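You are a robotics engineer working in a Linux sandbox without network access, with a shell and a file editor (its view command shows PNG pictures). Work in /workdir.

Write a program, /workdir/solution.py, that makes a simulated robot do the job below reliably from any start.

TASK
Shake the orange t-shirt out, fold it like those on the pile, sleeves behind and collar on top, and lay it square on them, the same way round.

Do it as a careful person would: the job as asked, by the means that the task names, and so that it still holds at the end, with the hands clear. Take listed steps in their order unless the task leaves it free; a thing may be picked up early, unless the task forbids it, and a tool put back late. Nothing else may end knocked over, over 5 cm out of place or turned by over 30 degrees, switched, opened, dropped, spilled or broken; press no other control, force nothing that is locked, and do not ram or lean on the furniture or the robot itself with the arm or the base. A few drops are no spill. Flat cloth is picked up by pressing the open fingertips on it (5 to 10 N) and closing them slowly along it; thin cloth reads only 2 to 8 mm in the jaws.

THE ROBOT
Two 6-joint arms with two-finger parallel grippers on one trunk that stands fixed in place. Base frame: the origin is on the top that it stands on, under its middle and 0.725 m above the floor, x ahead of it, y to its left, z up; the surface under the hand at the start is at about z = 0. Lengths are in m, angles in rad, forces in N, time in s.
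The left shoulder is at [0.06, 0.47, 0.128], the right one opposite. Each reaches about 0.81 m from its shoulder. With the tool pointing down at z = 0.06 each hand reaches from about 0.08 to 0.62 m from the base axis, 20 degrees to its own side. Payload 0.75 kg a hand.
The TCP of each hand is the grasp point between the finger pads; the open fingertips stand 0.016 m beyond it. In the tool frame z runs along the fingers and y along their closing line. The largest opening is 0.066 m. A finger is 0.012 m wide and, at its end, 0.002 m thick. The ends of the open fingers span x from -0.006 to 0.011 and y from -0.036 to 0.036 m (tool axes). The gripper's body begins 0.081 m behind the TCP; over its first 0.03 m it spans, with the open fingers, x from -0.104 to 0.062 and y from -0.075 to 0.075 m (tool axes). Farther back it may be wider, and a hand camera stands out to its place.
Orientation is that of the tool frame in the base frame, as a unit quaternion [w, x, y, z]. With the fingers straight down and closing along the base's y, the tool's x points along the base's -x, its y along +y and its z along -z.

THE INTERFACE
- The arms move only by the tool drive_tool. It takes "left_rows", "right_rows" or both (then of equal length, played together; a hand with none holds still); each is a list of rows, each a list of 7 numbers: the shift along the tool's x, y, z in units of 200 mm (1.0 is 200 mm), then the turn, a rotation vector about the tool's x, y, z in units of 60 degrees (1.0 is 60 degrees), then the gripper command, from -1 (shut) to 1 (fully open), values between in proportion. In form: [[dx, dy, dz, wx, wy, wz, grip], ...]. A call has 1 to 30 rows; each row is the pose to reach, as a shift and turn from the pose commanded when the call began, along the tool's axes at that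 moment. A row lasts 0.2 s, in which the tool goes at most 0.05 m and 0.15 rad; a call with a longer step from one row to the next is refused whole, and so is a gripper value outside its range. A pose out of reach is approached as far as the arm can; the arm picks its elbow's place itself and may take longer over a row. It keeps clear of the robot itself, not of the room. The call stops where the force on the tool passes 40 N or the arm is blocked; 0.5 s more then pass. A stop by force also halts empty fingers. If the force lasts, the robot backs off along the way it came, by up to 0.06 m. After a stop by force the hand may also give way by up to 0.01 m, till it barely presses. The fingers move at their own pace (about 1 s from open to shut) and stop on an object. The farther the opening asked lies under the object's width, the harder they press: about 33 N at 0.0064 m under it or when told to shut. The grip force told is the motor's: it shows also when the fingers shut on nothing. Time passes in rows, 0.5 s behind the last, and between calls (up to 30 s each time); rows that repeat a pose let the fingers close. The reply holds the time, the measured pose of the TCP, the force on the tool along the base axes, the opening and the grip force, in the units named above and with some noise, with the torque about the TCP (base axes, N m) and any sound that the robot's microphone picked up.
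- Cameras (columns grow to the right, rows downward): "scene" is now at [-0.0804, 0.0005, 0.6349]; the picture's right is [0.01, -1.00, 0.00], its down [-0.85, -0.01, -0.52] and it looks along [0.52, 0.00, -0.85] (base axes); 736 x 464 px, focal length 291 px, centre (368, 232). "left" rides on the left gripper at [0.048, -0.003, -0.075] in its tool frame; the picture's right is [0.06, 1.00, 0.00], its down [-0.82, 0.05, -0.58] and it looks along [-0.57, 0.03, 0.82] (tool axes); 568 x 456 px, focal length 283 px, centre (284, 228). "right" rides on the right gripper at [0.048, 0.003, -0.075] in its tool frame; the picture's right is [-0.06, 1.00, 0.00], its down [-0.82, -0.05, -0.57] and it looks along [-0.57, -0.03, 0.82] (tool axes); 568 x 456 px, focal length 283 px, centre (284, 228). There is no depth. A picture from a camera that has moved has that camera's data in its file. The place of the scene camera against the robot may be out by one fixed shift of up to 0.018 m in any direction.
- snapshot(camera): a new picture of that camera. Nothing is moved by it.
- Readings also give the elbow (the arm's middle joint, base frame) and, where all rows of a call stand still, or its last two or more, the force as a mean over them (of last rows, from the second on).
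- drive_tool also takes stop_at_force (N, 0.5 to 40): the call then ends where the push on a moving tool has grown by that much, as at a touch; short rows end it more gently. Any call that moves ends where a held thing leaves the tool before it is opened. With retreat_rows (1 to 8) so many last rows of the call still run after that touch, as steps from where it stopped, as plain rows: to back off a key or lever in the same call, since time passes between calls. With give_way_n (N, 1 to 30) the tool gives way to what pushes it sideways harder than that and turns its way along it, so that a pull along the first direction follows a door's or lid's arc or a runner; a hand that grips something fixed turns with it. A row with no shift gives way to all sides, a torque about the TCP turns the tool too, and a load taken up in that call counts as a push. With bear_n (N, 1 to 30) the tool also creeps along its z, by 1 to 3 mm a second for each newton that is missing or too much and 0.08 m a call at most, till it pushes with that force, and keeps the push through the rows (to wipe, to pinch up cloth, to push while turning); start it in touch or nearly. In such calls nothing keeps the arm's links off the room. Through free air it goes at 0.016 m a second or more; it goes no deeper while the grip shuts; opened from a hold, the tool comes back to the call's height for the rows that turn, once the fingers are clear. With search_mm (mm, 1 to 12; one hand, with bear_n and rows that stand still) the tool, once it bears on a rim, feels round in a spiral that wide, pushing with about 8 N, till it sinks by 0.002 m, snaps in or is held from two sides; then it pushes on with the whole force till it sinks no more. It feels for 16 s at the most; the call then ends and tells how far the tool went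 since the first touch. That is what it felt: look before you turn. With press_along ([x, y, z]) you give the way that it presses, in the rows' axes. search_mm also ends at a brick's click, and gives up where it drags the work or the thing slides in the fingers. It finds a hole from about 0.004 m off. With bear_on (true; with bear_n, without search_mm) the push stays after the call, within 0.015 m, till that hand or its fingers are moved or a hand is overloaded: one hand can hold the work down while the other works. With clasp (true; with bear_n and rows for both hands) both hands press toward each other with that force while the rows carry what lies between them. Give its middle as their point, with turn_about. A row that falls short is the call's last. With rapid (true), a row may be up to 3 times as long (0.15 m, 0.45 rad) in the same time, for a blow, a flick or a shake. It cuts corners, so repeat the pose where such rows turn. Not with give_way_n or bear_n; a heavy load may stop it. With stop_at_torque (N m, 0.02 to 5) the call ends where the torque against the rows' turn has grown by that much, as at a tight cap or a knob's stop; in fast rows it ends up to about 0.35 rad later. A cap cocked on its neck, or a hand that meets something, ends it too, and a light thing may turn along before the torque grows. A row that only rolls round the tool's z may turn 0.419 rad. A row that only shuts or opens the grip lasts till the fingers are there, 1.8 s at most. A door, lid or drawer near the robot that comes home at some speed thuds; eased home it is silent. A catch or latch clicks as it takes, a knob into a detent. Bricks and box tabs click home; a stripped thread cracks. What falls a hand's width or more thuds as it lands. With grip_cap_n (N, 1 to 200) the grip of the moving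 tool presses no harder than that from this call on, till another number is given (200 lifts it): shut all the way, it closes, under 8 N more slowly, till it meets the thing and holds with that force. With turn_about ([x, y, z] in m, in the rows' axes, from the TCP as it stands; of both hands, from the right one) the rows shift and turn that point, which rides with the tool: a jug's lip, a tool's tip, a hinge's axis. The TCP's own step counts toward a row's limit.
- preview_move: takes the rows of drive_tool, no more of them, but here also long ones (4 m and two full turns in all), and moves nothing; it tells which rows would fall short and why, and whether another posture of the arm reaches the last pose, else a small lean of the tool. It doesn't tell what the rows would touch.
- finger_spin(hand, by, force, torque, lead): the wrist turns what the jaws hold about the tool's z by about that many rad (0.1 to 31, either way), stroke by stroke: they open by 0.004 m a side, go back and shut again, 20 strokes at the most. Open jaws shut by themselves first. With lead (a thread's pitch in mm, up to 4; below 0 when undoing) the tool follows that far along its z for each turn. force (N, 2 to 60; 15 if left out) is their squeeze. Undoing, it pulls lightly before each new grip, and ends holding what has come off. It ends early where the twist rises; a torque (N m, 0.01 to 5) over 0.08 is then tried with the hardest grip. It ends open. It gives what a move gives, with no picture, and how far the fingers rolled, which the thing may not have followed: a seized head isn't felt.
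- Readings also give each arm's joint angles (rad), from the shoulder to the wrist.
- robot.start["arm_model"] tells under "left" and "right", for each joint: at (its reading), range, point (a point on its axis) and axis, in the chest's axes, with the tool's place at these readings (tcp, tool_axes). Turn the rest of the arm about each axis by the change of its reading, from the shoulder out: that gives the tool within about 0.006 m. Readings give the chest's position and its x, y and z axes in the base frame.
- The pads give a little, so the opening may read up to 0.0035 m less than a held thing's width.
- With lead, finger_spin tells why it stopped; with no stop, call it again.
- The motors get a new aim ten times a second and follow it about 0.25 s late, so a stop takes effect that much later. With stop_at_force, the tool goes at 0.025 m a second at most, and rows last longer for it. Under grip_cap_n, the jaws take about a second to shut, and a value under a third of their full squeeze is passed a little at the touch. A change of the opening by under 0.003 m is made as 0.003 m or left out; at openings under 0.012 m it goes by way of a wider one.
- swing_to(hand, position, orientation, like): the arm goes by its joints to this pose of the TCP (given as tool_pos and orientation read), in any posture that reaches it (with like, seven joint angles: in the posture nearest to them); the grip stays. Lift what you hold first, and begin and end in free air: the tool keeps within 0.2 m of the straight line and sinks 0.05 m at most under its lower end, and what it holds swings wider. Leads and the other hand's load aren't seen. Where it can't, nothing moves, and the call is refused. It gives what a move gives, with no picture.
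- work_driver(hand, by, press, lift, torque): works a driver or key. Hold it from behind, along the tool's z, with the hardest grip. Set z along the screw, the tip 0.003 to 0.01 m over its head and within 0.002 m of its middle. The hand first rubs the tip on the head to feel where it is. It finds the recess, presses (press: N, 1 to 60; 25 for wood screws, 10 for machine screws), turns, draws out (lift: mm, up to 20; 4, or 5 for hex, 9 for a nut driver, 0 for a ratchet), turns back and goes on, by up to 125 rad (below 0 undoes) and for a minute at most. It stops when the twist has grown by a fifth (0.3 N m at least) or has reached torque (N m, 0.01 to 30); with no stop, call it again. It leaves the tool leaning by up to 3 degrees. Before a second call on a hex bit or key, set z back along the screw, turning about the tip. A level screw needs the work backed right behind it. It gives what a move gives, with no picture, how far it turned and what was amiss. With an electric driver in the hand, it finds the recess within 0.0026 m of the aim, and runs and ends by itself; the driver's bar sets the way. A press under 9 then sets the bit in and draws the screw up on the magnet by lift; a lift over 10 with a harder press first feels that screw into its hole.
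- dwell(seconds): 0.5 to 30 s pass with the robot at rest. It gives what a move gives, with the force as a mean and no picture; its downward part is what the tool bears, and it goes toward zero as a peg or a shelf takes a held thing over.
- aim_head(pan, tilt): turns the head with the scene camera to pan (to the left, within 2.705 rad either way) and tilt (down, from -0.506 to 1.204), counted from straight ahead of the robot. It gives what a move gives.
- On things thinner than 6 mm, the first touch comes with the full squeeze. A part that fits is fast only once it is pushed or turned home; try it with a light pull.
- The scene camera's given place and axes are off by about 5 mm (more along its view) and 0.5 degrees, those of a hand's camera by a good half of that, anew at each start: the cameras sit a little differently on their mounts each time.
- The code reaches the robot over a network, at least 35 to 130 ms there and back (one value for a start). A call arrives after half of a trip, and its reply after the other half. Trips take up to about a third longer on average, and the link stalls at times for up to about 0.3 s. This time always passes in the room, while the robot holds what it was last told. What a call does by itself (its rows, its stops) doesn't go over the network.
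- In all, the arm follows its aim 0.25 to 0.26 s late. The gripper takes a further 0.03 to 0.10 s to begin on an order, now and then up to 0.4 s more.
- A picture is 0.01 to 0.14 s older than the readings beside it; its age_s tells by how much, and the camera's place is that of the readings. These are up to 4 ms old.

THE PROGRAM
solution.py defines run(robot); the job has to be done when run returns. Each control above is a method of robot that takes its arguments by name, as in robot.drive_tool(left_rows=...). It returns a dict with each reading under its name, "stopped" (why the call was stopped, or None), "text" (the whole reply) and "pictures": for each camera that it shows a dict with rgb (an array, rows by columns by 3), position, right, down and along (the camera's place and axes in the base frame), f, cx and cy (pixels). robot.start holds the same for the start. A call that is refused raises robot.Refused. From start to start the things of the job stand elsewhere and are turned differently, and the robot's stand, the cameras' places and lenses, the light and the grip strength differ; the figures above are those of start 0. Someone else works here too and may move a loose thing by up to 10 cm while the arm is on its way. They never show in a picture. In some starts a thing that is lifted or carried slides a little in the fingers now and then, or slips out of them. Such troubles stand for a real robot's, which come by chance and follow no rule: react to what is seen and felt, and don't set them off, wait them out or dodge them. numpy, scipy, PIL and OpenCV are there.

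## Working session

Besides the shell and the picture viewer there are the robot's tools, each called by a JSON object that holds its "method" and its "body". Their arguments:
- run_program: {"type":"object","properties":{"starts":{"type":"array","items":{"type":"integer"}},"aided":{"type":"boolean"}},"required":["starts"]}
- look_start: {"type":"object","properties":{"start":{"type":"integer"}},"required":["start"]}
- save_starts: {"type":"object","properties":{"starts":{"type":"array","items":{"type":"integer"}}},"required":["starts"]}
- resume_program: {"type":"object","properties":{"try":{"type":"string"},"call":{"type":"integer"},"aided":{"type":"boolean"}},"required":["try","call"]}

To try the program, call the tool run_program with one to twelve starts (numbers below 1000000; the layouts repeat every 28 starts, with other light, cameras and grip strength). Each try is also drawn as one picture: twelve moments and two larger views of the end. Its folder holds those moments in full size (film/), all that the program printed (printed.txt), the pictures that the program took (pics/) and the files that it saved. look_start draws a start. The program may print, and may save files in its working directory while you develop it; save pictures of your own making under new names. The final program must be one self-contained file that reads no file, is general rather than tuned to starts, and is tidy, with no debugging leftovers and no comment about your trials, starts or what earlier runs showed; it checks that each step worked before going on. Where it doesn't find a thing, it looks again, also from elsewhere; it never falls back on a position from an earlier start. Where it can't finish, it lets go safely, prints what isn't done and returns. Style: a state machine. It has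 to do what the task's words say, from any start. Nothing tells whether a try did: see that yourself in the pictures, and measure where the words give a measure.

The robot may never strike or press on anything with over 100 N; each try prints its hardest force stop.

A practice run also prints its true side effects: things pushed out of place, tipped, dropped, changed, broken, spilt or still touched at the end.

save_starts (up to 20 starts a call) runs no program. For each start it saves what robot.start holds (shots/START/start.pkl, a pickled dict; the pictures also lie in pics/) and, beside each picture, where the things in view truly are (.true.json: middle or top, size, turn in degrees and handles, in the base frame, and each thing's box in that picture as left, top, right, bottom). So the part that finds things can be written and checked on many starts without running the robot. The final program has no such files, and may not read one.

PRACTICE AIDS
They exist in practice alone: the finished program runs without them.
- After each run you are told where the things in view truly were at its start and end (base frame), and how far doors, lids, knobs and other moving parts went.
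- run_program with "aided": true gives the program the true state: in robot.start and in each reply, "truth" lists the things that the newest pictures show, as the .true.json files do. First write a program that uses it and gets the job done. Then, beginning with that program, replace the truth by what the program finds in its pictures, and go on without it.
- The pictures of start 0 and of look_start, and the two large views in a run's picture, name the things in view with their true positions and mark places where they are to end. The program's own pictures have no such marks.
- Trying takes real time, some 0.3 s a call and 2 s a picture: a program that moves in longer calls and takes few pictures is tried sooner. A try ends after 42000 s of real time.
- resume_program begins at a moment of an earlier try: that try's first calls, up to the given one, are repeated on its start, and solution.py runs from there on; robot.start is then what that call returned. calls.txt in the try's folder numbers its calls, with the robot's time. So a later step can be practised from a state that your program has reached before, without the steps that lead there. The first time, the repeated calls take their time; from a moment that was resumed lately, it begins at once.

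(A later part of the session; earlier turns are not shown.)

{"method": "run_program", "body": {"starts": [12,15,16,17,18,19,20,21,25,26,1,2], "aided": true}}

```text
start 12: the program ran to its end; ended at 128 s after 65 calls; force stops 0; side effects: none; picture: runs/021_start12/film.png
truly, at the start (base frame, m): orange t-shirt middle [0.237, 0.221, 0.03], its own corners (two of the hem, then the upper outer ends) [[0.272, 0.232, 0.002], [0.297, 0.178, 0.002], [0.292, 0.22, 0.023], [0.209, 0.202, 0.001]], the middle of its top edge [0.245, 0.15, 0.003], 21% lying open
truly, at the end (base frame, m): orange t-shirt middle [0.242, -0.061, 0.029], its own corners (two of the hem, then the upper outer ends) [[0.173, -0.108, 0.029], [0.235, -0.014, 0.001], [0.173, -0.094, 0.011], [0.3, -0.063, 0.001]], the middle of its top edge [0.251, -0.137, 0.036], 19% lying open
fold_sides: stopped in row 3 (left hand): the held thing left the tool; the commanded pose is now the measured one
Not done: the shirt does not lie neatly folded on the pile.

start 15: the program ran to its end; ended at 296 s after 153 calls; force stops 0; side effects: none; picture: runs/021_start15/film.png
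truly, at the start (base frame, m): orange t-shirt middle [0.151, 0.098, 0.03], its own corners (two of the hem, then the upper outer ends) [[0.187, 0.105, 0.002], [0.208, 0.051, 0.002], [0.205, 0.092, 0.023], [0.121, 0.08, 0.001]], the middle of its top edge [0.154, 0.026, 0.003], 21% lying open
truly, at the end (base frame, m): orange t-shirt middle [0.508, -0.13, 0.053], its own corners (two of the hem, then the upper outer ends) [[0.472, -0.168, 0.054], [0.453, -0.164, 0.055], [0.484, -0.186, 0.061], [0.548, -0.233, 0.001]], the middle of its top edge [0.373, -0.184, 0.049], 31% lying open; folded teal t-shirt middle [0.48, -0.131, 0.031], turned 136.0 degrees
fold_sides: the sides are not folded evenly; once more
fold_sides: the sides are not folded evenly; once more
fold_sides: the sides are not folded evenly; once more
fold_sides: the sides are not folded evenly; once more
fold_sides: the sides are not folded evenly; once more
fold_sides: the sides are not folded evenly; once more
drape: the shirt does not lie square on the pile; once more
The shirt is shaken out, folded and laid on the pile.

start 16: the program ran to its end; ended at 147 s after 80 calls; force stops 0; side effects: none; picture: runs/021_start16/film.png
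truly, at the start (base frame, m): orange t-shirt middle [0.149, 0.121, 0.03], its own corners (two of the hem, then the upper outer ends) [[0.18, 0.141, 0.002], [0.219, 0.097, 0.002], [0.202, 0.135, 0.023], [0.128, 0.095, 0.001]], the middle of its top edge [0.177, 0.055, 0.003], 21% lying open
truly, at the end (base frame, m): orange t-shirt middle [0.488, -0.125, 0.055], its own corners (two of the hem, then the upper outer ends) [[0.501, -0.245, 0.045], [0.367, -0.173, 0.047], [0.501, -0.188, 0.065], [0.462, -0.154, 0.057]], the middle of its top edge [0.418, -0.2, 0.043], 28% lying open; folded teal t-shirt middle [0.48, -0.131, 0.031], turned 136.0 degrees
The shirt is shaken out, folded and laid on the pile.

start 17: the program ran to its end; ended at 150 s after 81 calls; force stops 0; side effects: none; picture: runs/021_start17/film.png
truly, at the start (base frame, m): orange t-shirt middle [0.112, 0.13, 0.03], its own corners (two of the hem, then the upper outer ends) [[0.147, 0.142, 0.002], [0.174, 0.09, 0.002], [0.166, 0.131, 0.023], [0.085, 0.109, 0.001]], the middle of its top edge [0.124, 0.059, 0.003], 21% lying open
truly, at the end (base frame, m): orange t-shirt middle [0.487, -0.117, 0.056], its own corners (two of the hem, then the upper outer ends) [[0.455, -0.211, 0.056], [0.419, -0.134, 0.052], [0.432, -0.175, 0.061], [0.446, -0.145, 0.065]], the middle of its top edge [0.42, -0.213, 0.052], 29% lying open; folded teal t-shirt middle [0.48, -0.131, 0.031], turned 136.0 degrees
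fold_sides: the sides are not folded evenly; once more
The shirt is shaken out, folded and laid on the pile.

start 18: the program ran to its end; ended at 135 s after 75 calls; force stops 0; side effects: none; picture: runs/021_start18/film.png
truly, at the start (base frame, m): orange t-shirt middle [0.226, 0.144, 0.03], its own corners (two of the hem, then the upper outer ends) [[0.257, 0.164, 0.002], [0.297, 0.122, 0.002], [0.279, 0.159, 0.023], [0.206, 0.117, 0.001]], the middle of its top edge [0.256, 0.078, 0.003], 21% lying open
truly, at the end (base frame, m): orange t-shirt middle [0.486, -0.126, 0.055], its own corners (two of the hem, then the upper outer ends) [[0.469, -0.214, 0.05], [0.399, -0.144, 0.052], [0.47, -0.204, 0.061], [0.432, -0.147, 0.048]], the middle of its top edge [0.416, -0.22, 0.043], 30% lying open; folded teal t-shirt middle [0.48, -0.131, 0.031], turned 136.0 degrees
The shirt is shaken out, folded and laid on the pile.

start 19: the program ran to its end; ended at 179 s after 97 calls; force stops 0; side effects: none; picture: runs/021_start19/film.png
truly, at the start (base frame, m): orange t-shirt middle [0.135, 0.257, 0.03], its own corners (two of the hem, then the upper outer ends) [[0.171, 0.264, 0.002], [0.191, 0.209, 0.002], [0.189, 0.251, 0.023], [0.105, 0.241, 0.001]], the middle of its top edge [0.137, 0.185, 0.003], 21% lying open
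truly, at the end (base frame, m): orange t-shirt middle [0.483, -0.051, 0.055], its own corners (two of the hem, then the upper outer ends) [[0.485, -0.168, 0.048], [0.371, -0.087, 0.047], [0.47, -0.126, 0.064], [0.462, -0.082, 0.049]], the middle of its top edge [0.387, -0.112, 0.043], 29% lying open
fold_sides: the sides are not folded evenly; once more
The shirt is shaken out, folded and laid on the pile.

start 20: the program ran to its end; ended at 144 s after 82 calls; force stops 0; side effects: none; picture: runs/021_start20/film.png
truly, at the start (base frame, m): orange t-shirt middle [0.198, 0.136, 0.03], its own corners (two of the hem, then the upper outer ends) [[0.222, 0.164, 0.002], [0.272, 0.134, 0.002], [0.244, 0.165, 0.023], [0.186, 0.104, 0.001]], the middle of its top edge [0.246, 0.081, 0.003], 21% lying open
truly, at the end (base frame, m): orange t-shirt middle [0.481, -0.124, 0.056], its own corners (two of the hem, then the upper outer ends) [[0.471, -0.22, 0.048], [0.369, -0.154, 0.046], [0.474, -0.176, 0.071], [0.454, -0.179, 0.05]], the middle of its top edge [0.391, -0.198, 0.043], 30% lying open; folded teal t-shirt middle [0.48, -0.131, 0.031], turned 136.0 degrees
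The shirt is shaken out, folded and laid on the pile.

start 21: the program ran to its end; ended at 135 s after 75 calls; force stops 0; side effects: none; picture: runs/021_start21/film.png
truly, at the start (base frame, m): orange t-shirt middle [0.095, 0.247, 0.03], its own corners (two of the hem, then the upper outer ends) [[0.129, 0.259, 0.002], [0.158, 0.208, 0.002], [0.149, 0.249, 0.023], [0.068, 0.226, 0.001]], the middle of its top edge [0.108, 0.176, 0.003], 21% lying open
truly, at the end (base frame, m): orange t-shirt middle [0.495, -0.048, 0.055], its own corners (two of the hem, then the upper outer ends) [[0.475, -0.137, 0.051], [0.378, -0.075, 0.048], [0.494, -0.116, 0.07], [0.426, -0.075, 0.055]], the middle of its top edge [0.41, -0.118, 0.043], 28% lying open
The shirt is shaken out, folded and laid on the pile.

start 25: the program ran to its end; ended at 163 s after 80 calls; force stops 0; side effects: none; picture: runs/021_start25/film.png
truly, at the start (base frame, m): orange t-shirt middle [0.138, 0.167, 0.03], its own corners (two of the hem, then the upper outer ends) [[0.171, 0.182, 0.002], [0.203, 0.133, 0.002], [0.192, 0.173, 0.023], [0.113, 0.144, 0.001]], the middle of its top edge [0.156, 0.098, 0.003], 21% lying open
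truly, at the end (base frame, m): orange t-shirt middle [0.498, -0.051, 0.055], its own corners (two of the hem, then the upper outer ends) [[0.47, -0.151, 0.05], [0.392, -0.078, 0.045], [0.51, -0.123, 0.062], [0.465, -0.09, 0.051]], the middle of its top edge [0.417, -0.125, 0.043], 28% lying open
The shirt is shaken out, folded and laid on the pile.

start 26: the program ran to its end; ended at 147 s after 80 calls; force stops 0; side effects: none; picture: runs/021_start26/film.png
truly, at the start (base frame, m): orange t-shirt middle [0.125, 0.132, 0.03], its own corners (two of the hem, then the upper outer ends) [[0.16, 0.141, 0.002], [0.184, 0.087, 0.002], [0.179, 0.129, 0.023], [0.096, 0.114, 0.001]], the middle of its top edge [0.131, 0.061, 0.003], 21% lying open
truly, at the end (base frame, m): orange t-shirt middle [0.49, -0.129, 0.058], its own corners (two of the hem, then the upper outer ends) [[0.466, -0.226, 0.046], [0.42, -0.157, 0.052], [0.48, -0.197, 0.063], [0.449, -0.172, 0.046]], the middle of its top edge [0.408, -0.211, 0.043], 27% lying open; folded teal t-shirt middle [0.48, -0.131, 0.031], turned 136.0 degrees
The shirt is shaken out, folded and laid on the pile.

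start 1: the program ran to its end; ended at 173 s after 91 calls; force stops 0; side effects: none; picture: runs/021_start1/film.png
truly, at the start (base frame, m): orange t-shirt middle [0.129, 0.221, 0.03], its own corners (two of the hem, then the upper outer ends) [[0.161, 0.238, 0.002], [0.197, 0.191, 0.002], [0.182, 0.231, 0.023], [0.105, 0.196, 0.001]], the middle of its top edge [0.152, 0.152, 0.003], 21% lying open
truly, at the end (base frame, m): orange t-shirt middle [0.239, -0.029, 0.018], its own corners (two of the hem, then the upper outer ends) [[0.35, 0.113, 0.002], [0.268, 0.148, 0.002], [0.229, -0.107, 0.015], [0.188, -0.05, 0.001]], the middle of its top edge [0.257, -0.174, 0.022], 36% lying open
fold_sides: the sides are not folded evenly; once more
fold_sides: the sides are not folded evenly; once more
fold_sides: the back is on top; the shirt is taken the other way round
fold_sides: there is no time to begin anew
Not done: the shirt does not lie neatly folded on the pile.

start 2: the program ran to its end; ended at 181 s after 101 calls; force stops 0; side effects: none; picture: runs/021_start2/film.png
truly, at the start (base frame, m): orange t-shirt middle [0.116, 0.174, 0.03], its own corners (two of the hem, then the upper outer ends) [[0.144, 0.197, 0.002], [0.188, 0.158, 0.002], [0.166, 0.194, 0.023], [0.097, 0.145, 0.001]], the middle of its top edge [0.151, 0.112, 0.003], 21% lying open
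truly, at the end (base frame, m): orange t-shirt middle [0.482, -0.12, 0.053], its own corners (two of the hem, then the upper outer ends) [[0.466, -0.217, 0.052], [0.378, -0.149, 0.043], [0.455, -0.19, 0.051], [0.451, -0.188, 0.048]], the middle of its top edge [0.396, -0.197, 0.043], 31% lying open; folded teal t-shirt middle [0.48, -0.131, 0.031], turned 136.0 degrees
drape: the shirt does not lie square on the pile; once more
inspect: the shirt does not lie neatly on the pile
Not done: the shirt does not lie neatly folded on the pile.
```

```bash
cd /workdir/dev; cat endm.py; python3 endm.py 021; for s in 12 15 16 17 18 19 20 21 25 26 1 2; do echo == $s; grep -E "^(VARIANT|SPREAD|HEM|YOKE|SHOULDER|HELD|AGAIN|STRIP|THIN|PACKET|TROUBLE|GAPS)" ../runs/021_start$s/log.txt | cut -c1-210; done
```

```text
"""endm.py run : end state in the pile's frame"""
import pickle,sys,glob,numpy as np,math
run=sys.argv[1]
for s in sorted(int(d.split('start')[1]) for d in glob.glob(f'/workdir/runs/{run}_start*')):
    try: rec=pickle.load(open(f'/workdir/runs/{run}_start{s}/rec.pkl','rb'))
    except Exception as e: print(s,e); continue
    T=[r[3]['truth'] for r in rec if r[0]=='snapshot' and r[1]['camera']=='scene' and r[3].get('truth')]
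    if not T: continue
    teal=[x for t in T for x in t if 'teal' in x['name']][-1]; o=[x for x in T[-1] if 'orange' in x['name']][0]
    if len(sys.argv)>2: print(teal,o); break
    c=np.array(teal['centre'])[:2]; a=math.radians(46); A=np.array([[math.sin(a),-math.cos(a)],[math.cos(a),math.sin(a)]])
    L=lambda p:np.round(1000*np.append(A@(np.array(p[:2])-c),p[2:])).astype(int).tolist()
    print(s,'B,A,C,D',[L(p) for p in o['own_corners']],'neck',L(o['neck']),'box',[L(p)[:2] for p in o['corners']],'top',o.get('top_z'),o['lies_open'])
1 B,A,C,D [[-214, 71, 2], [-300, 53, 1], [-109, -250, 18], [-181, -226, 1]] neck [-170, -353, 3] box [[-361, 40], [-208, -379], [-77, -280], [-194, 80]] top 0.034 0.5
2 B,A,C,D [[50, -72, 52], [-61, -84, 43], [23, -60, 51], [19, -61, 48]] neck [-15, -106, 43] box [[-89, 113], [-120, -87], [95, -79], [84, 109]] top 0.083 0.31
12 B,A,C,D [[-298, -351, 324], [-359, -321, 88], [-312, -371, 213], [-253, -330, 98]] neck [-279, -342, 306] box [[-375, -257], [-321, -382], [-240, -339], [-309, -217]] top 0.38 0.12
15 B,A,C,D [[20, -32, 54], [4, -42, 55], [41, -37, 61], [120, -26, 1]] neck [-40, -112, 49] box [[-75, 117], [-82, -97], [143, -41], [88, 112]] top 0.083 0.31
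16 B,A,C,D [[94, -67, 45], [-52, -109, 47], [55, -26, 65], [3, -29, 57]] neck [3, -93, 43] box [[-98, 97], [-85, -104], [104, -65], [80, 115]] top 0.079 0.28
17 B,A,C,D [[38, -75, 56], [-42, -45, 52], [-4, -65, 61], [-15, -34, 65]] neck [14, -101, 52] box [[-93, 115], [-87, -95], [95, -88], [76, 117]] top 0.08 0.29
18 B,A,C,D [[50, -67, 50], [-49, -66, 52], [44, -59, 61], [-23, -45, 48]] neck [16, -108, 43] box [[-89, 104], [-92, -106], [105, -77], [68, 121]] top 0.083 0.3
19 B,A,C,D [[79, -74, 48], [-60, -95, 47], [39, -54, 64], [2, -28, 49]] neck [-31, -102, 43] box [[-77, 110], [-118, -88], [99, -65], [82, 111]] top 0.078 0.29
20 B,A,C,D [[55, -70, 48], [-64, -94, 46], [27, -37, 71], [15, -53, 50]] neck [-17, -110, 43] box [[-97, 98], [-115, -98], [65, -100], [87, 105]] top 0.081 0.3
21 B,A,C,D [[50, -59, 51], [-63, -82, 48], [49, -31, 70], [-28, -48, 55]] neck [-10, -90, 43] box [[-69, 119], [-100, -81], [94, -70], [89, 117]] top 0.083 0.28
25 B,A,C,D [[56, -72, 50], [-51, -74, 45], [65, -24, 62], [10, -32, 51]] neck [0, -91, 43] box [[-79, 113], [-85, -88], [92, -86], [90, 118]] top 0.074 0.28
26 B,A,C,D [[56, -78, 46], [-25, -60, 52], [46, -47, 63], [6, -51, 46]] neck [4, -108, 43] box [[-76, 109], [-94, -98], [93, -87], [92, 100]] top 0.082 0.27
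== 12
VARIANT {'PATIENCE': 80, 'FUSSY_TIME': 0, 'STRIP_WIDTH': 0.169, 'STRIP_INSET': 0.04, 'retake': 1}
SPREAD 0.129 0.097
HEM 0.935 228.581 [0.179 0.382]
YOKE 1.0 0.767 197.35 [ 0.02  -0.009]
YOKE 1.0 0.767 197.29 [ 0.018 -0.01 ]
SHOULDER 1.0 197.29 [ 0.231 -0.103]
TROUBLE stopped in row 3 (left hand): the held thing left the tool; the commanded pose is now the measured one
== 15
VARIANT {'PATIENCE': 80, 'FUSSY_TIME': 0, 'STRIP_WIDTH': 0.164, 'STRIP_INSET': 0.04, 'retake': 0}
SPREAD 0.137 0.099
HEM 1.0 203.671 [0.315 0.335]
YOKE 0.962 0.884 210.602 [ 0.004 -0.005]
YOKE 0.962 0.884 211.131 [0.01 0.  ]
SHOULDER 1.0 211.131 [ 0.15  -0.114]
HELD [0.181 0.179 0.18  0.18  0.179 0.177 0.172 0.165 0.159] [0.    0.033] 1.36 [0.175 0.175]
AGAIN the sides are not folded evenly
HELD [0.191 0.188 0.188 0.186 0.183 0.182 0.176 0.169 0.164] [0.002 0.045] 0.64 [0.175 0.163]
AGAIN the sides are not folded evenly
HELD [0.19  0.183 0.183 0.182 0.181 0.18  0.176 0.17  0.166] [0.004 0.038] 1.12 [0.173 0.151]
STRIP [ 0.237 -0.021] 65.387 [0.194 0.207 0.195 0.184 0.183 0.182 0.175 0.167 0.161] 0.437 0.013 neck -0.046 creases 3.52
AGAIN retake
HELD [0.188 0.176 0.172 0.17  0.169 0.169 0.164 0.161 0.155] [-0.001  0.042] 1.16 [0.165 0.143]
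AGAIN the sides are not folded evenly
HELD [0.176 0.171 0.165 0.164 0.164 0.162 0.158 0.152 0.15 ] [-0.006  0.033] 0.68 [0.166 0.131]
AGAIN the sides are not folded evenly
HELD [0.177 0.172 0.17  0.169 0.166 0.166 0.164 0.16  0.158] [0.003 0.031] 0.48 [0.17  0.119]
STRIP [ 0.242 -0.011] 67.462 [0.182 0.187 0.181 0.173 0.169 0.168 0.165 0.159 0.154] 0.435 0.022 neck 0.029 creases 7.12
AGAIN retake
HELD [0.199 0.198 0.195 0.191 0.189 0.186 0.18  0.174 0.166] [0.017 0.07 ] 0.0 [0.165 0.114]
AGAIN the sides are not folded evenly
HELD [0.194 0.192 0.188 0.186 0.18  0.178 0.178 0.173 0.165] [0.015 0.06 ] 1.04 [0.153 0.102]
AGAIN the sides are not folded evenly
HELD [0.165 0.164 0.164 0.163 0.165 0.164 0.162 0.161 0.159] [0.013 0.021] 0.0 [0.143 0.09 ]
STRIP [ 0.22  -0.005] 61.198 [0.162 0.166 0.166 0.163 0.164 0.164 0.165 0.162 0.156] 0.436 0.009 neck 0.031 creases 2.8
THIN ['left']
THIN ['left']
PACKET [-0.082  0.125 -0.12   0.113] w 0.207 neck 0.053 pile 0.198 0.22 0
AGAIN the shirt does not lie square on the pile
PACKET [-0.083  0.108 -0.116  0.117] w 0.191 neck 0.026 pile 0.198 0.22 0
PACKET [-0.083  0.107 -0.112  0.125] w 0.191 neck 0.03 pile 0.198 0.22 0
== 16
VARIANT {'PATIENCE': 80, 'FUSSY_TIME': 0, 'STRIP_WIDTH': 0.169, 'STRIP_INSET': 0.045, 'retake': 0}
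SPREAD 0.155 0.113
HEM 1.0 198.707 [0.335 0.324]
YOKE 1.0 1.0 206.409 [-0.003  0.002]
YOKE 1.0 1.0 206.331 [-0.003  0.002]
SHOULDER 1.0 206.117 [ 0.16  -0.101]
HELD [0.166 0.166 0.165 0.166 0.167 0.17  0.171 0.172 0.173] [ 0.009 -0.004] 0.0 [0.18 0.18]
STRIP [0.233 0.001] 62.637 [0.168 0.171 0.171 0.171 0.171 0.172 0.175 0.176 0.176] 0.429 0.003 neck 0.001 creases 0.0
PACKET [-0.09   0.11  -0.109  0.106] w 0.2 neck 0.001 pile 0.193 0.216 0
PACKET [-0.089  0.107 -0.105  0.121] w 0.196 neck 0.011 pile 0.193 0.216 0
== 17
VARIANT {'PATIENCE': 80, 'FUSSY_TIME': 0, 'STRIP_WIDTH': 0.164, 'STRIP_INSET': 0.045, 'retake': 0}
SPREAD 0.255 0.277
HEM 1.0 198.803 [0.337 0.314]
YOKE 1.0 1.0 203.243 [-0.008 -0.001]
YOKE 1.0 1.0 202.706 [-0.008 -0.001]
SHOULDER 1.0 204.501 [ 0.15  -0.097]
HELD [0.154 0.152 0.152 0.151 0.15  0.149 0.148 0.147 0.145] [-0.016 -0.003] 0.56 [0.175 0.175]
AGAIN the sides are not folded evenly
HELD [0.163 0.163 0.164 0.163 0.162 0.161 0.161 0.161 0.162] [0.    0.004] 0.8 [0.186 0.177]
STRIP [ 0.235 -0.001] 64.012 [0.168 0.17  0.171 0.17  0.17  0.169 0.168 0.169 0.169] 0.433 0.006 neck -0.003 creases 0.24
PACKET [-0.102  0.099 -0.113  0.105] w 0.201 neck 0.018 pile 0.195 0.218 0
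PACKET [-0.1    0.099 -0.106  0.122] w 0.199 neck 0.026 pile 0.195 0.218 0
== 18
VARIANT {'PATIENCE': 80, 'FUSSY_TIME': 0, 'STRIP_WIDTH': 0.169, 'STRIP_INSET': 0.04, 'retake': 0}
SPREAD 0.251 0.267
HEM 1.0 197.307 [0.339 0.307]
YOKE 1.0 0.884 203.873 [-0.002 -0.002]
YOKE 1.0 0.953 203.246 [-0.001 -0.001]
SHOULDER 1.0 203.572 [ 0.148 -0.095]
HELD [0.164 0.162 0.161 0.161 0.16  0.157 0.158 0.16  0.159] [-0.008 -0.   ] 1.08 [0.18 0.18]
STRIP [0.231 0.004] 62.942 [0.163 0.171 0.171 0.166 0.165 0.163 0.164 0.166 0.166] 0.433 0.004 neck 0.0 creases 1.64
PACKET [-0.098  0.109 -0.127  0.101] w 0.207 neck 0.015 pile 0.193 0.218 0
PACKET [-0.098  0.112 -0.124  0.126] w 0.21 neck 0.02 pile 0.193 0.218 0
== 19
VARIANT {'PATIENCE': 80, 'FUSSY_TIME': 0, 'STRIP_WIDTH': 0.164, 'STRIP_INSET': 0.04, 'retake': 1}
SPREAD 0.149 0.097
HEM 1.0 198.495 [0.313 0.304]
YOKE 1.0 1.0 212.181 [-0.002 -0.009]
YOKE 1.0 1.0 211.314 [ 0.    -0.006]
SHOULDER 1.0 213.662 [ 0.169 -0.109]
HELD [0.166 0.167 0.167 0.167 0.169 0.171 0.173 0.174 0.173] [0.016 0.001] 0.4 [0.175 0.175]
AGAIN the sides are not folded evenly
HELD [0.163 0.165 0.165 0.164 0.166 0.165 0.166 0.167 0.168] [0.008 0.002] 0.32 [0.164 0.174]
STRIP [ 0.222 -0.006] 60.892 [0.168 0.169 0.169 0.167 0.167 0.168 0.168 0.171 0.172] 0.433 0.007 neck -0.001 creases 0.6
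AGAIN retake
HELD [0.158 0.156 0.157 0.157 0.156 0.158 0.159 0.157 0.155] [-0.     0.001] 0.12 [0.161 0.171]
STRIP [ 0.208 -0.005] 62.611 [0.162 0.162 0.164 0.167 0.167 0.17  0.174 0.177 0.178] 0.433 0.011 neck -0.001 creases 0.0
PACKET [-0.113  0.095 -0.12   0.108] w 0.208 neck -0.028 pile 0.192 0.219 0
PACKET [-0.108  0.096 -0.113  0.121] w 0.204 neck -0.028 pile 0.192 0.219 0
== 20
VARIANT {'PATIENCE': 80, 'FUSSY_TIME': 0, 'STRIP_WIDTH': 0.169, 'STRIP_INSET': 0.045, 'retake': 0}
SPREAD 0.131 0.085
HEM 1.0 201.776 [0.31  0.321]
YOKE 1.0 0.837 211.839 [ 0.    -0.006]
YOKE 1.0 1.0 211.426 [ 0.001 -0.001]
SHOULDER 1.0 211.468 [ 0.165 -0.112]
HELD [0.165 0.165 0.164 0.164 0.165 0.165 0.165 0.164 0.163] [-0.001  0.   ] 0.24 [0.18 0.18]
STRIP [ 0.217 -0.007] 59.874 [0.172 0.176 0.176 0.175 0.175 0.176 0.176 0.176 0.174] 0.429 0.001 neck 0.002 creases 0.0
PACKET [-0.104  0.1   -0.116  0.106] w 0.204 neck -0.009 pile 0.191 0.215 0
PACKET [-0.103  0.1   -0.115  0.113] w 0.202 neck -0.009 pile 0.191 0.215 0
== 21
VARIANT {'PATIENCE': 80, 'FUSSY_TIME': 0, 'STRIP_WIDTH': 0.164, 'STRIP_INSET': 0.045, 'retake': 0}
SPREAD 0.261 0.273
HEM 1.0 201.955 [0.314 0.32 ]
YOKE 1.0 0.86 212.154 [-0.002 -0.003]
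YOKE 1.0 1.0 211.355 [-0.001  0.002]
SHOULDER 1.0 210.742 [ 0.16  -0.119]
HELD [0.161 0.159 0.158 0.157 0.159 0.161 0.163 0.163 0.164] [ 0.004 -0.004] 0.2 [0.175 0.175]
STRIP [ 0.227 -0.006] 61.44 [0.164 0.163 0.163 0.16  0.158 0.16  0.165 0.167 0.166] 0.432 0.007 neck -0.009 creases 0.16
PACKET [-0.094  0.105 -0.106  0.11 ] w 0.199 neck -0.009 pile 0.192 0.219 0
PACKET [-0.086  0.107 -0.099  0.129] w 0.193 neck -0.002 pile 0.192 0.219 0
== 25
VARIANT {'PATIENCE': 80, 'FUSSY_TIME': 0, 'STRIP_WIDTH': 0.169, 'STRIP_INSET': 0.04, 'retake': 0}
SPREAD 0.161 0.129
HEM 1.0 199.62 [0.322 0.319]
YOKE 1.0 0.86 208.215 [-0.002 -0.008]
YOKE 1.0 1.0 207.875 [-0.001 -0.001]
SHOULDER 1.0 208.458 [ 0.153 -0.109]
HELD [0.167 0.165 0.166 0.166 0.167 0.168 0.167 0.168 0.166] [0.003 0.001] 0.44 [0.18 0.18]
STRIP [ 0.232 -0.011] 63.693 [0.168 0.17  0.171 0.169 0.17  0.172 0.172 0.174 0.17 ] 0.431 0.003 neck -0.005 creases 0.56
PACKET [-0.088  0.097 -0.109  0.113] w 0.184 neck -0.005 pile 0.194 0.22 0
PACKET [-0.085  0.1   -0.099  0.13 ] w 0.185 neck 0.007 pile 0.194 0.22 0
== 26
VARIANT {'PATIENCE': 80, 'FUSSY_TIME': 0, 'STRIP_WIDTH': 0.164, 'STRIP_INSET': 0.04, 'retake': 0}
SPREAD 0.239 0.175
HEM 0.957 200.245 [0.329 0.318]
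YOKE 1.0 0.674 208.257 [ 0.012 -0.013]
YOKE 1.0 0.674 208.299 [ 0.011 -0.012]
SHOULDER 1.0 208.299 [ 0.16  -0.097]
HELD [0.158 0.158 0.159 0.16  0.16  0.16  0.159 0.159 0.157] [-0.001 -0.001] 0.04 [0.175 0.175]
STRIP [0.231 0.006] 63.222 [0.161 0.164 0.165 0.165 0.169 0.17  0.17  0.167 0.166] 0.431 0.002 neck 0.001 creases 0.0
PACKET [-0.084  0.104 -0.121  0.113] w 0.189 neck 0.009 pile 0.195 0.22 0
PACKET [-0.084  0.105 -0.12   0.116] w 0.189 neck 0.008 pile 0.195 0.22 0
== 1
VARIANT {'PATIENCE': 80, 'FUSSY_TIME': 0, 'STRIP_WIDTH': 0.169, 'STRIP_INSET': 0.045, 'retake': 1}
SPREAD 0.237 0.173
HEM 1.0 204.553 [0.312 0.322]
YOKE 0.923 1.0 200.856 [-0.004  0.   ]
YOKE 0.923 1.0 200.85 [-0.004  0.001]
SHOULDER 1.0 201.336 [ 0.155 -0.098]
HELD [0.164 0.162 0.161 0.162 0.161 0.161 0.16  0.161 0.161] [-0.005 -0.001] 6.28 [0.18 0.18]
AGAIN the sides are not folded evenly
HELD [0.166 0.164 0.164 0.165 0.167 0.167 0.168 0.168 0.17 ] [ 0.005 -0.003] 5.32 [0.184 0.181]
AGAIN the sides are not folded evenly
HELD [0.164 0.163 0.164 0.165 0.165 0.166 0.167 0.168 0.169] [ 0.005 -0.005] 5.12 [0.18  0.183]
STRIP [ 0.234 -0.01 ] 65.183 [0.176 0.177 0.175 0.173 0.174 0.177 0.18  0.181 0.183] 0.428 0.005 neck -0.015 creases 6.88
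AGAIN retake
AGAIN back up
TROUBLE there is no time to begin anew
== 2
VARIANT {'PATIENCE': 80, 'FUSSY_TIME': 0, 'STRIP_WIDTH': 0.164, 'STRIP_INSET': 0.045, 'retake': 0}
SPREAD 0.153 0.091
HEM 1.0 205.489 [0.31  0.306]
YOKE 0.923 0.837 224.391 [ 0.001 -0.026]
YOKE 1.0 0.605 217.464 [-0.008 -0.03 ]
SHOULDER 1.0 217.464 [ 0.189 -0.146]
HELD [0.155 0.156 0.156 0.157 0.157 0.158 0.16  0.16  0.16 ] [ 0.002 -0.007] 0.0 [0.175 0.175]
STRIP [ 0.226 -0.001] 61.733 [0.15  0.158 0.16  0.161 0.162 0.161 0.164 0.165 0.166] 0.43 0.005 neck 0.008 creases 0.0
AGAIN retake
HELD [0.162 0.162 0.162 0.161 0.16  0.158 0.157 0.155 0.153] [-0.01   0.005] 0.32 [0.177 0.177]
STRIP [ 0.215 -0.004] 64.483 [0.175 0.178 0.176 0.174 0.174 0.173 0.171 0.17  0.17 ] 0.435 0.004 neck -0.01 creases 0.0
PACKET [-0.107  0.116 -0.115  0.107] w 0.223 neck -0.009 pile 0.192 0.215 0
AGAIN the shirt does not lie square on the pile
PACKET [-0.117  0.112 -0.116  0.103] w 0.229 neck -0.017 pile 0.192 0.215 0
PACKET [-0.117  0.11  -0.115  0.117] w 0.228 neck -0.014 pile 0.192 0.215 0
TROUBLE the shirt does not lie neatly on the pile
```

```bash
cd /workdir/dev; cat fr.py | head -40; python3 fr.py 021 last pile; cp o.png o1.png; python3 fr.py 021 'check_strip' strip; cp o.png o2.png
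```

```text
"""fr.py run tag frame [starts]: pictures rectified in the strip's or pile's frame"""
from sh import *
import math
def rect(p,c,yaw,z,box,res):
    A=np.array([[math.sin(yaw),-math.cos(yaw)],[math.cos(yaw),math.sin(yaw)]])
    P=np.stack(np.meshgrid(np.arange(*box[0],res),np.arange(*box[1],res)[::-1]),-1)@A+c; P=np.dstack([P,np.full(P.shape[:2],z)])
    d=P-p['position']; zz=d@p['along']; u=p['cx']-.5+p['f']*(d@p['right'])/zz; v=p['cy']-.5+p['f']*(d@p['down'])/zz
    im=cv2.remap(cv2.cvtColor(p['rgb'],cv2.COLOR_RGB2BGR),u.astype('f4'),v.astype('f4'),cv2.INTER_CUBIC); return np.clip(im*(215/np.percentile(im,85)),0,255).astype('u1'),A
def grid(ims,cols):
    while len(ims)%cols: ims.append(ims[0]*0)
    cv2.imwrite('/workdir/dev/o.png',np.vstack([np.hstack(ims[i:i+cols]) for i in range(0,len(ims),cols)]))
if __name__=='__main__':
    run,tag,kind=sys.argv[1:4]; ims=[]
    S=[int(a) for a in sys.argv[4].split(',')] if len(sys.argv)>4 else sorted(int(d.split('start')[1]) for d in glob.glob(f'/workdir/runs/{run}_start*'))
    for s in S:
        L,cam=snaps(run,s)
        for t,f,T in ([L[-1]] if tag=='last' else [l for l in L if re.fullmatch(tag,l[0])]):
            p=load(f,cam); res=float(os.environ.get('RES',.001))
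            if kind=='pile':
                teal=[x for l in L for x in (l[2] or []) if 'teal' in x['name']]
                c=np.array(teal[-1]['centre'][:2]) if teal else np.array(eval(re.search(r'PILE (\[.*?\])',open(f'/workdir/runs/{run}_start{s}/log.txt').read())[1].replace('[ ','[').replace('  ',' ').replace(' ',',')))
                yaw=math.radians(46); z=.056; box=((-.165,.165),(-.165,.175)); r=(.0945,.1145)
            else: c=np.array([.218,-.018]); yaw=math.radians(62); z=.008; box=((-.15,.15),(-.28,.26)); r=(.086,.22)
            im,A=rect(p,c,yaw,z,box,res); q=lambda t,s_:(int((t-box[0][0])/res),int((box[1][1]-s_)/res))
            cv2.rectangle(im,q(-r[0],r[1]),q(r[0],-r[1]),(255,255,0),1); cv2.putText(im,f'{s} {t}',(10,22),0,.6,(255,0,255),2)
            o=[x for x in (T or []) if 'orange' in x['name']]
            if o and kind!='pile':
                l=lambda k:np.round(1000*A@(np.array(k[:2])-c)).astype(int).tolist()
                for k in o[0]['own_corners']+[o[0]['neck']]: cv2.circle(im,q(*(A@(np.array(k[:2])-c))),2,(255,255,0),-1)
                print(s,t,[l(k) for k in o[0]['own_corners']],l(o[0]['neck']),[l(k) for k in o[0]['corners']],o[0]['top_z'])
            ims.append(im)
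    grid(ims,int(os.environ.get('COLS',6)))
1 check_strip [[47, 213], [-26, 221], [79, -109], [2, -58]] [11, -198] [[-100, 218], [-66, -205], [84, -171], [88, 216]] 0.039
2 check_strip [[21, 220], [-16, 228], [64, -114], [-59, -75]] [7, -197] [[-88, 229], [-82, -189], [61, -206], [79, 222]] 0.031
2 check_strip [[19, 213], [-28, 221], [65, -125], [-35, -85]] [-8, -206] [[-105, 219], [-89, -201], [71, -190], [66, 219]] 0.024
15 check_strip [[-4, 163], [-5, 199], [53, -119], [16, -67]] [0, -214] [[-83, 215], [-77, -192], [71, -195], [64, 213]] 0.043
15 check_strip [[30, 160], [0, 204], [50, -84], [14, -94]] [-26, -203] [[-82, 229], [-77, -197], [83, -169], [51, 198]] 0.044
15 check_strip [[23, 154], [-1, 199], [32, -97], [18, -95]] [-59, -206] [[-88, 233], [-101, -198], [50, -175], [42, 209]] 0.045
16 check_strip [[39, 225], [-44, 219], [72, -109], [-30, -80]] [7, -189] [[-86, 230], [-81, -184], [82, -185], [87, 230]] 0.022
17 check_strip [[35, 227], [-18, 228], [75, -112], [-38, -95]] [11, -191] [[-89, 231], [-79, -188], [88, -184], [89, 227]] 0.022
18 check_strip [[16, 221], [-37, 218], [69, -102], [-52, -86]] [3, -191] [[-80, 237], [-84, -181], [54, -199], [85, 224]] 0.029
19 check_strip [[39, 214], [-22, 222], [57, -124], [-62, -96]] [-9, -202] [[-88, 221], [-98, -191], [66, -201], [88, 214]] 0.023
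19 check_strip [[35, 217], [-35, 217], [55, -127], [-78, -89]] [-14, -207] [[-112, 217], [-104, -200], [53, -202], [73, 214]] 0.023
20 check_strip [[46, 210], [-17, 220], [42, -113], [-52, -96]] [-14, -204] [[-93, 224], [-102, -187], [62, -202], [88, 209]] 0.023
21 check_strip [[22, 220], [-28, 199], [60, -124], [-66, -99]] [-9, -198] [[-86, 225], [-94, -185], [69, -199], [80, 222]] 0.025
25 check_strip [[23, 214], [-24, 197], [77, -118], [-37, -97]] [11, -200] [[-83, 223], [-76, -192], [90, -193], [87, 220]] 0.024
26 check_strip [[10, 223], [-33, 239], [65, -97], [-44, -79]] [4, -187] [[-92, 233], [-84, -181], [73, -165], [77, 230]] 0.045
```

View /workdir/dev/o1.png

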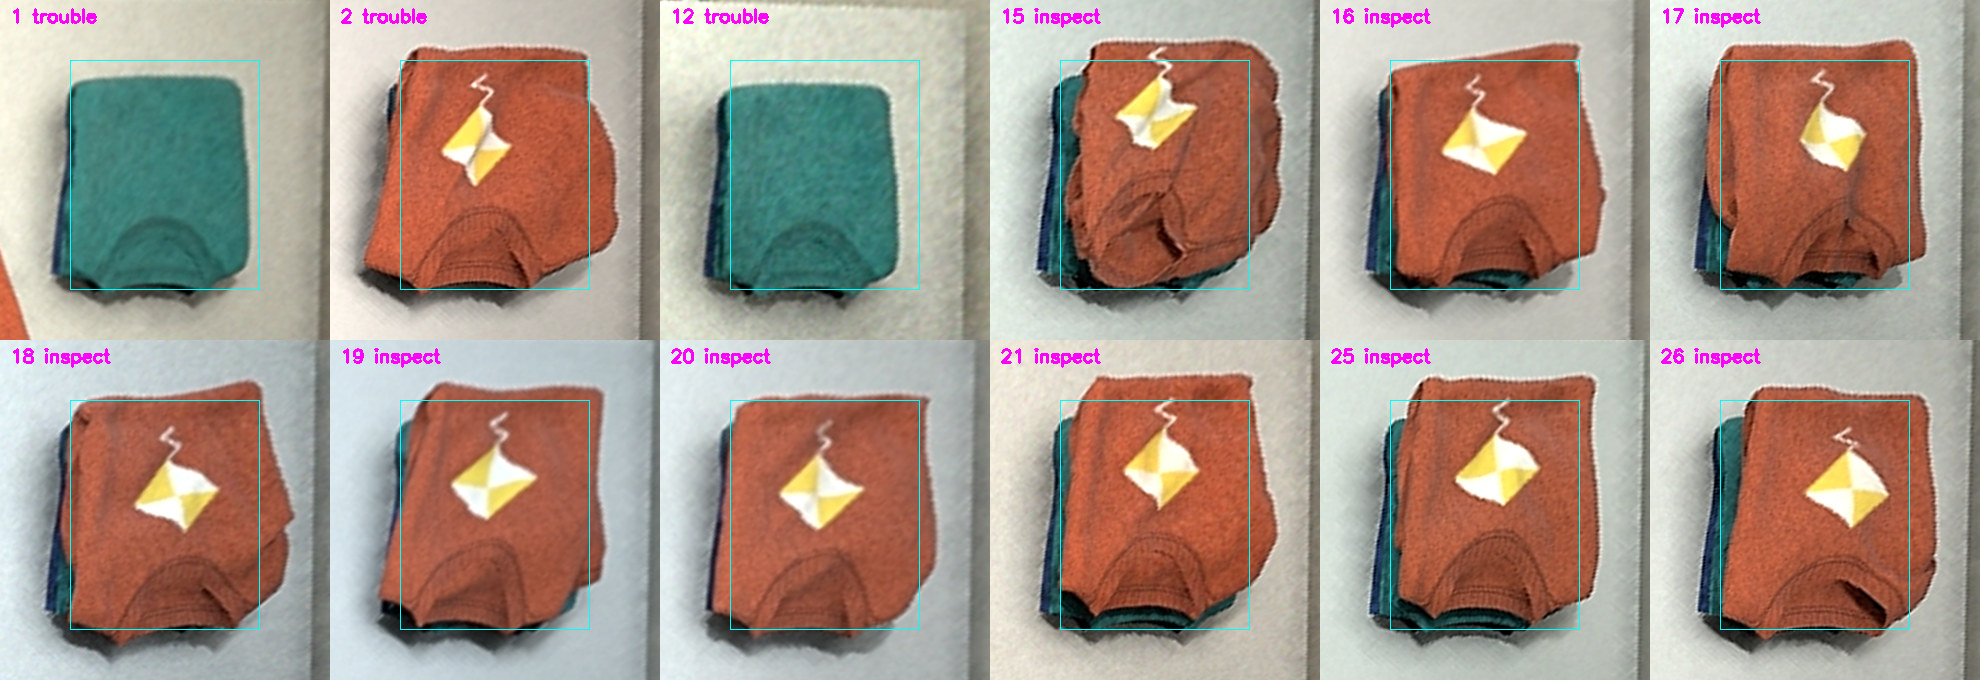

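View /workdir/dev/o2.png

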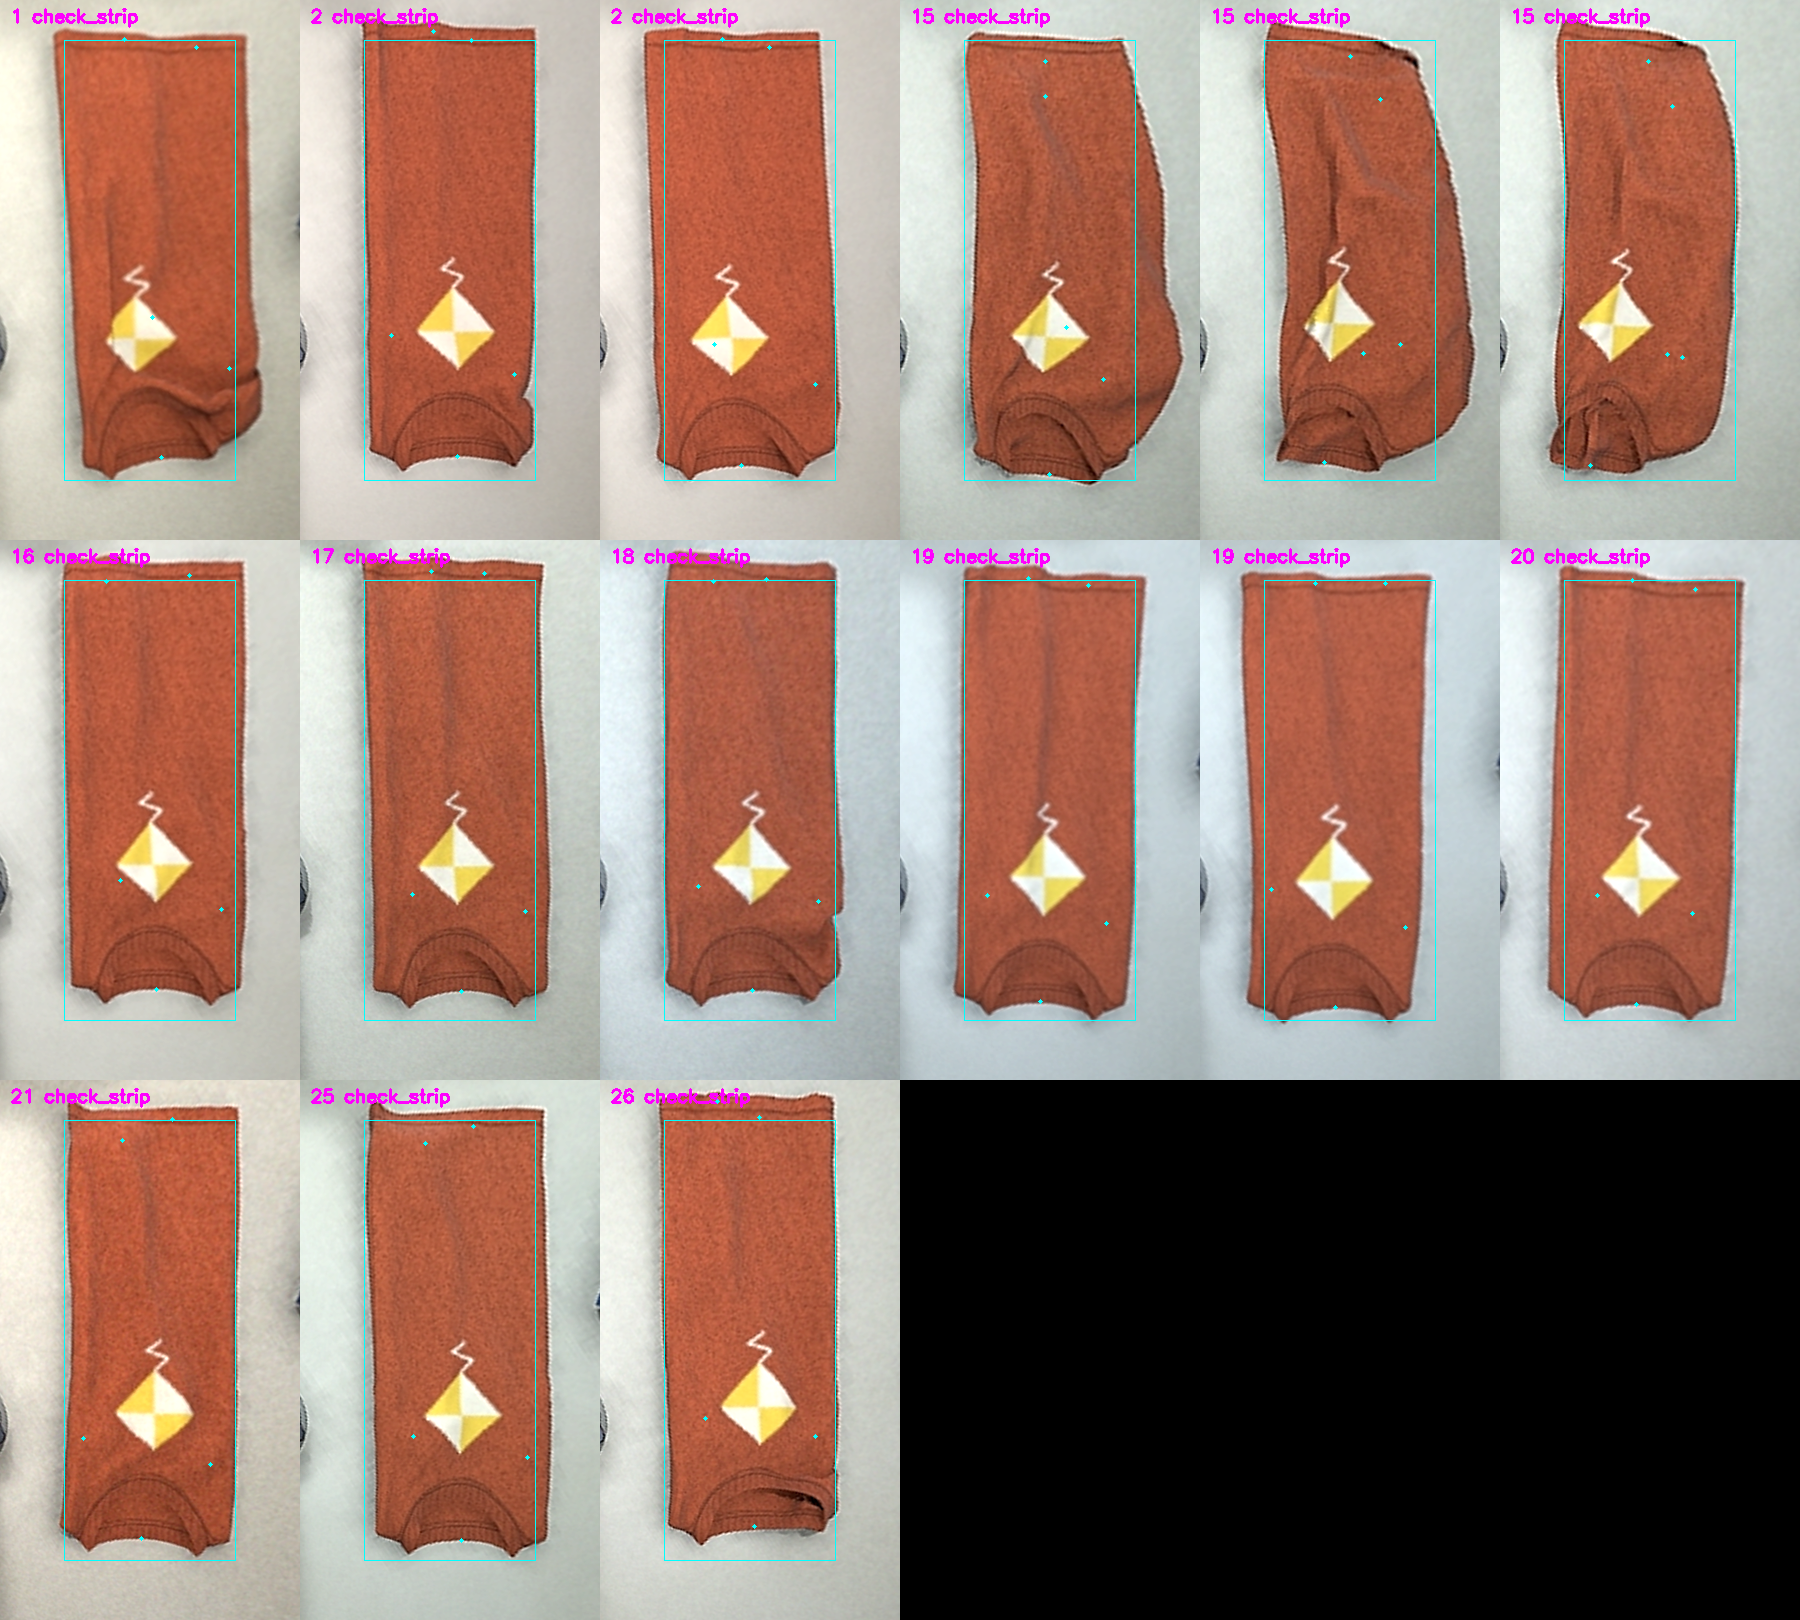

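```bash
cd /workdir/dev; for s in 15 2 16; do grep -E "t=" ../runs/021_start$s/log.txt | tail -1 | cut -c1-60; done; grep -E "^LOOK" ../runs/021_start12/log.txt | tr '\n' ' '; echo; grep -E "^LOOK" ../runs/021_start1/log.txt | tr '\n' ' '; echo; COLS=6 python3 sh.py 021 'hang2,hemheld,take_hem,hangA,take_shoulder,fold_sides' 12,15,1 raw 2>&1 | tail -3; sed -n 1,40p sh.py
```

```text
  #152 t=295.9 (9830s) n=12 rapid | l [0.2, 0.398, 0.242] F[
  #101 t=181.3 (6331s) n=4 rapid | r [0.194, -0.4, 0.24] F[2
  #79 t=147.2 (5176s) n=12 rapid | l [0.202, 0.402, 0.238] F
LOOK survey LOOK pick_up LOOK find_tips LOOK find_tips1 LOOK find_tips LOOK find_tips1 LOOK hang2 LOOK spread LOOK take_sleeve LOOK hemheld LOOK take_hem LOOK take_hem1 LOOK hangA LOOK lay_by_diagonal LOOK take_shoulder LOOK take_shoulder1 LOOK trouble 
LOOK survey LOOK pick_up LOOK find_tips LOOK find_tips1 LOOK find_tips LOOK find_tips1 LOOK hang2 LOOK spread LOOK take_sleeve LOOK hemheld LOOK take_hem LOOK take_hem1 LOOK hangA LOOK lay_by_diagonal LOOK take_shoulder LOOK take_shoulder1 LOOK fold_sides LOOK fold_sides LOOK fold_sides LOOK check_strip LOOK fold_sides LOOK trouble 
"""sh.py run tag [starts] : top-down sheet of the snapshot after LOOK tag"""
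from util import *
import glob,sys,re,os
def snaps(run,s):
    d=f'/workdir/runs/{run}_start{s}'; out=[]; tag=''; cam=np.zeros(3)
    fs=sorted(glob.glob(d+'/pics/*_scene.png')); rec=pickle.load(open(d+'/rec.pkl','rb'))
    T=[r[3].get('truth') for r in rec if r[0]=='snapshot' and r[1]['camera']=='scene']
    fs=fs[len(fs)-len(T):]; k=0
    for l in open(d+'/log.txt'):
        if l.startswith('LOOK'): tag=l[5:].strip()
        if l.startswith('TROUBLE'): tag='trouble'
        if l.startswith('CAM'): cam=np.array(re.findall(r'-?\d+\.\d*(?:e-?\d+)?',l),float)
        if ' snap scene' in l: out.append([tag,fs[k],T[k]]); k+=1
    return out,cam
def load(f,cam):
    p=loadpic(f); p['position']=p['position']+cam; return p
if __name__=='__main__':
    run,tags=sys.argv[1:3]; S=[int(a) for a in sys.argv[3].split(',')] if len(sys.argv)>3 and sys.argv[3]!='all' else sorted(int(d.split('start')[1]) for d in glob.glob(f'/workdir/runs/{run}_start*'))
    raw=len(sys.argv)>4 and sys.argv[4]=='raw'; ims=[]; res=float(os.environ.get('RES',0.0015)); cols=int(os.environ.get('COLS',4))
    box=eval(os.environ.get('BOX','(-0.08,0.56),(-0.32,0.36)'))
    for s in S:
        L,cam=snaps(run,s)
        for tag in tags.split(','):
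          for t,f,T in L:
            if t!=tag: continue
            p=load(f,cam)
            if raw: im=cv2.resize(cv2.cvtColor(p['rgb'],cv2.COLOR_RGB2BGR)[:400,130:650],None,fx=.9,fy=.9,interpolation=cv2.INTER_AREA)
            else: im=top(p,float(os.environ.get('Z',0.004)),*box,res)
            im=np.clip(im*(215/np.percentile(im,85)),0,255).astype('u1')
            T=[x for x in (T or []) if 'orange' in x['name']]
            if T and not raw:
                for k,c in enumerate(T[0]['own_corners']+[T[0]['neck']]):
                    q=(int((box[1][1]-c[1])/res),int((box[0][1]-c[0])/res)); cv2.circle(im,q,2,(255,255,0),-1)
            cv2.putText(im,f'{s} {t}',(30,40),0,.7,(255,0,255),2); ims.append(im)
    while len(ims)%cols: ims.append(ims[0]*0)
    cv2.imwrite('/workdir/dev/o.png',np.vstack([np.hstack(ims[i:i+cols]) for i in range(0,len(ims),cols)]))
```

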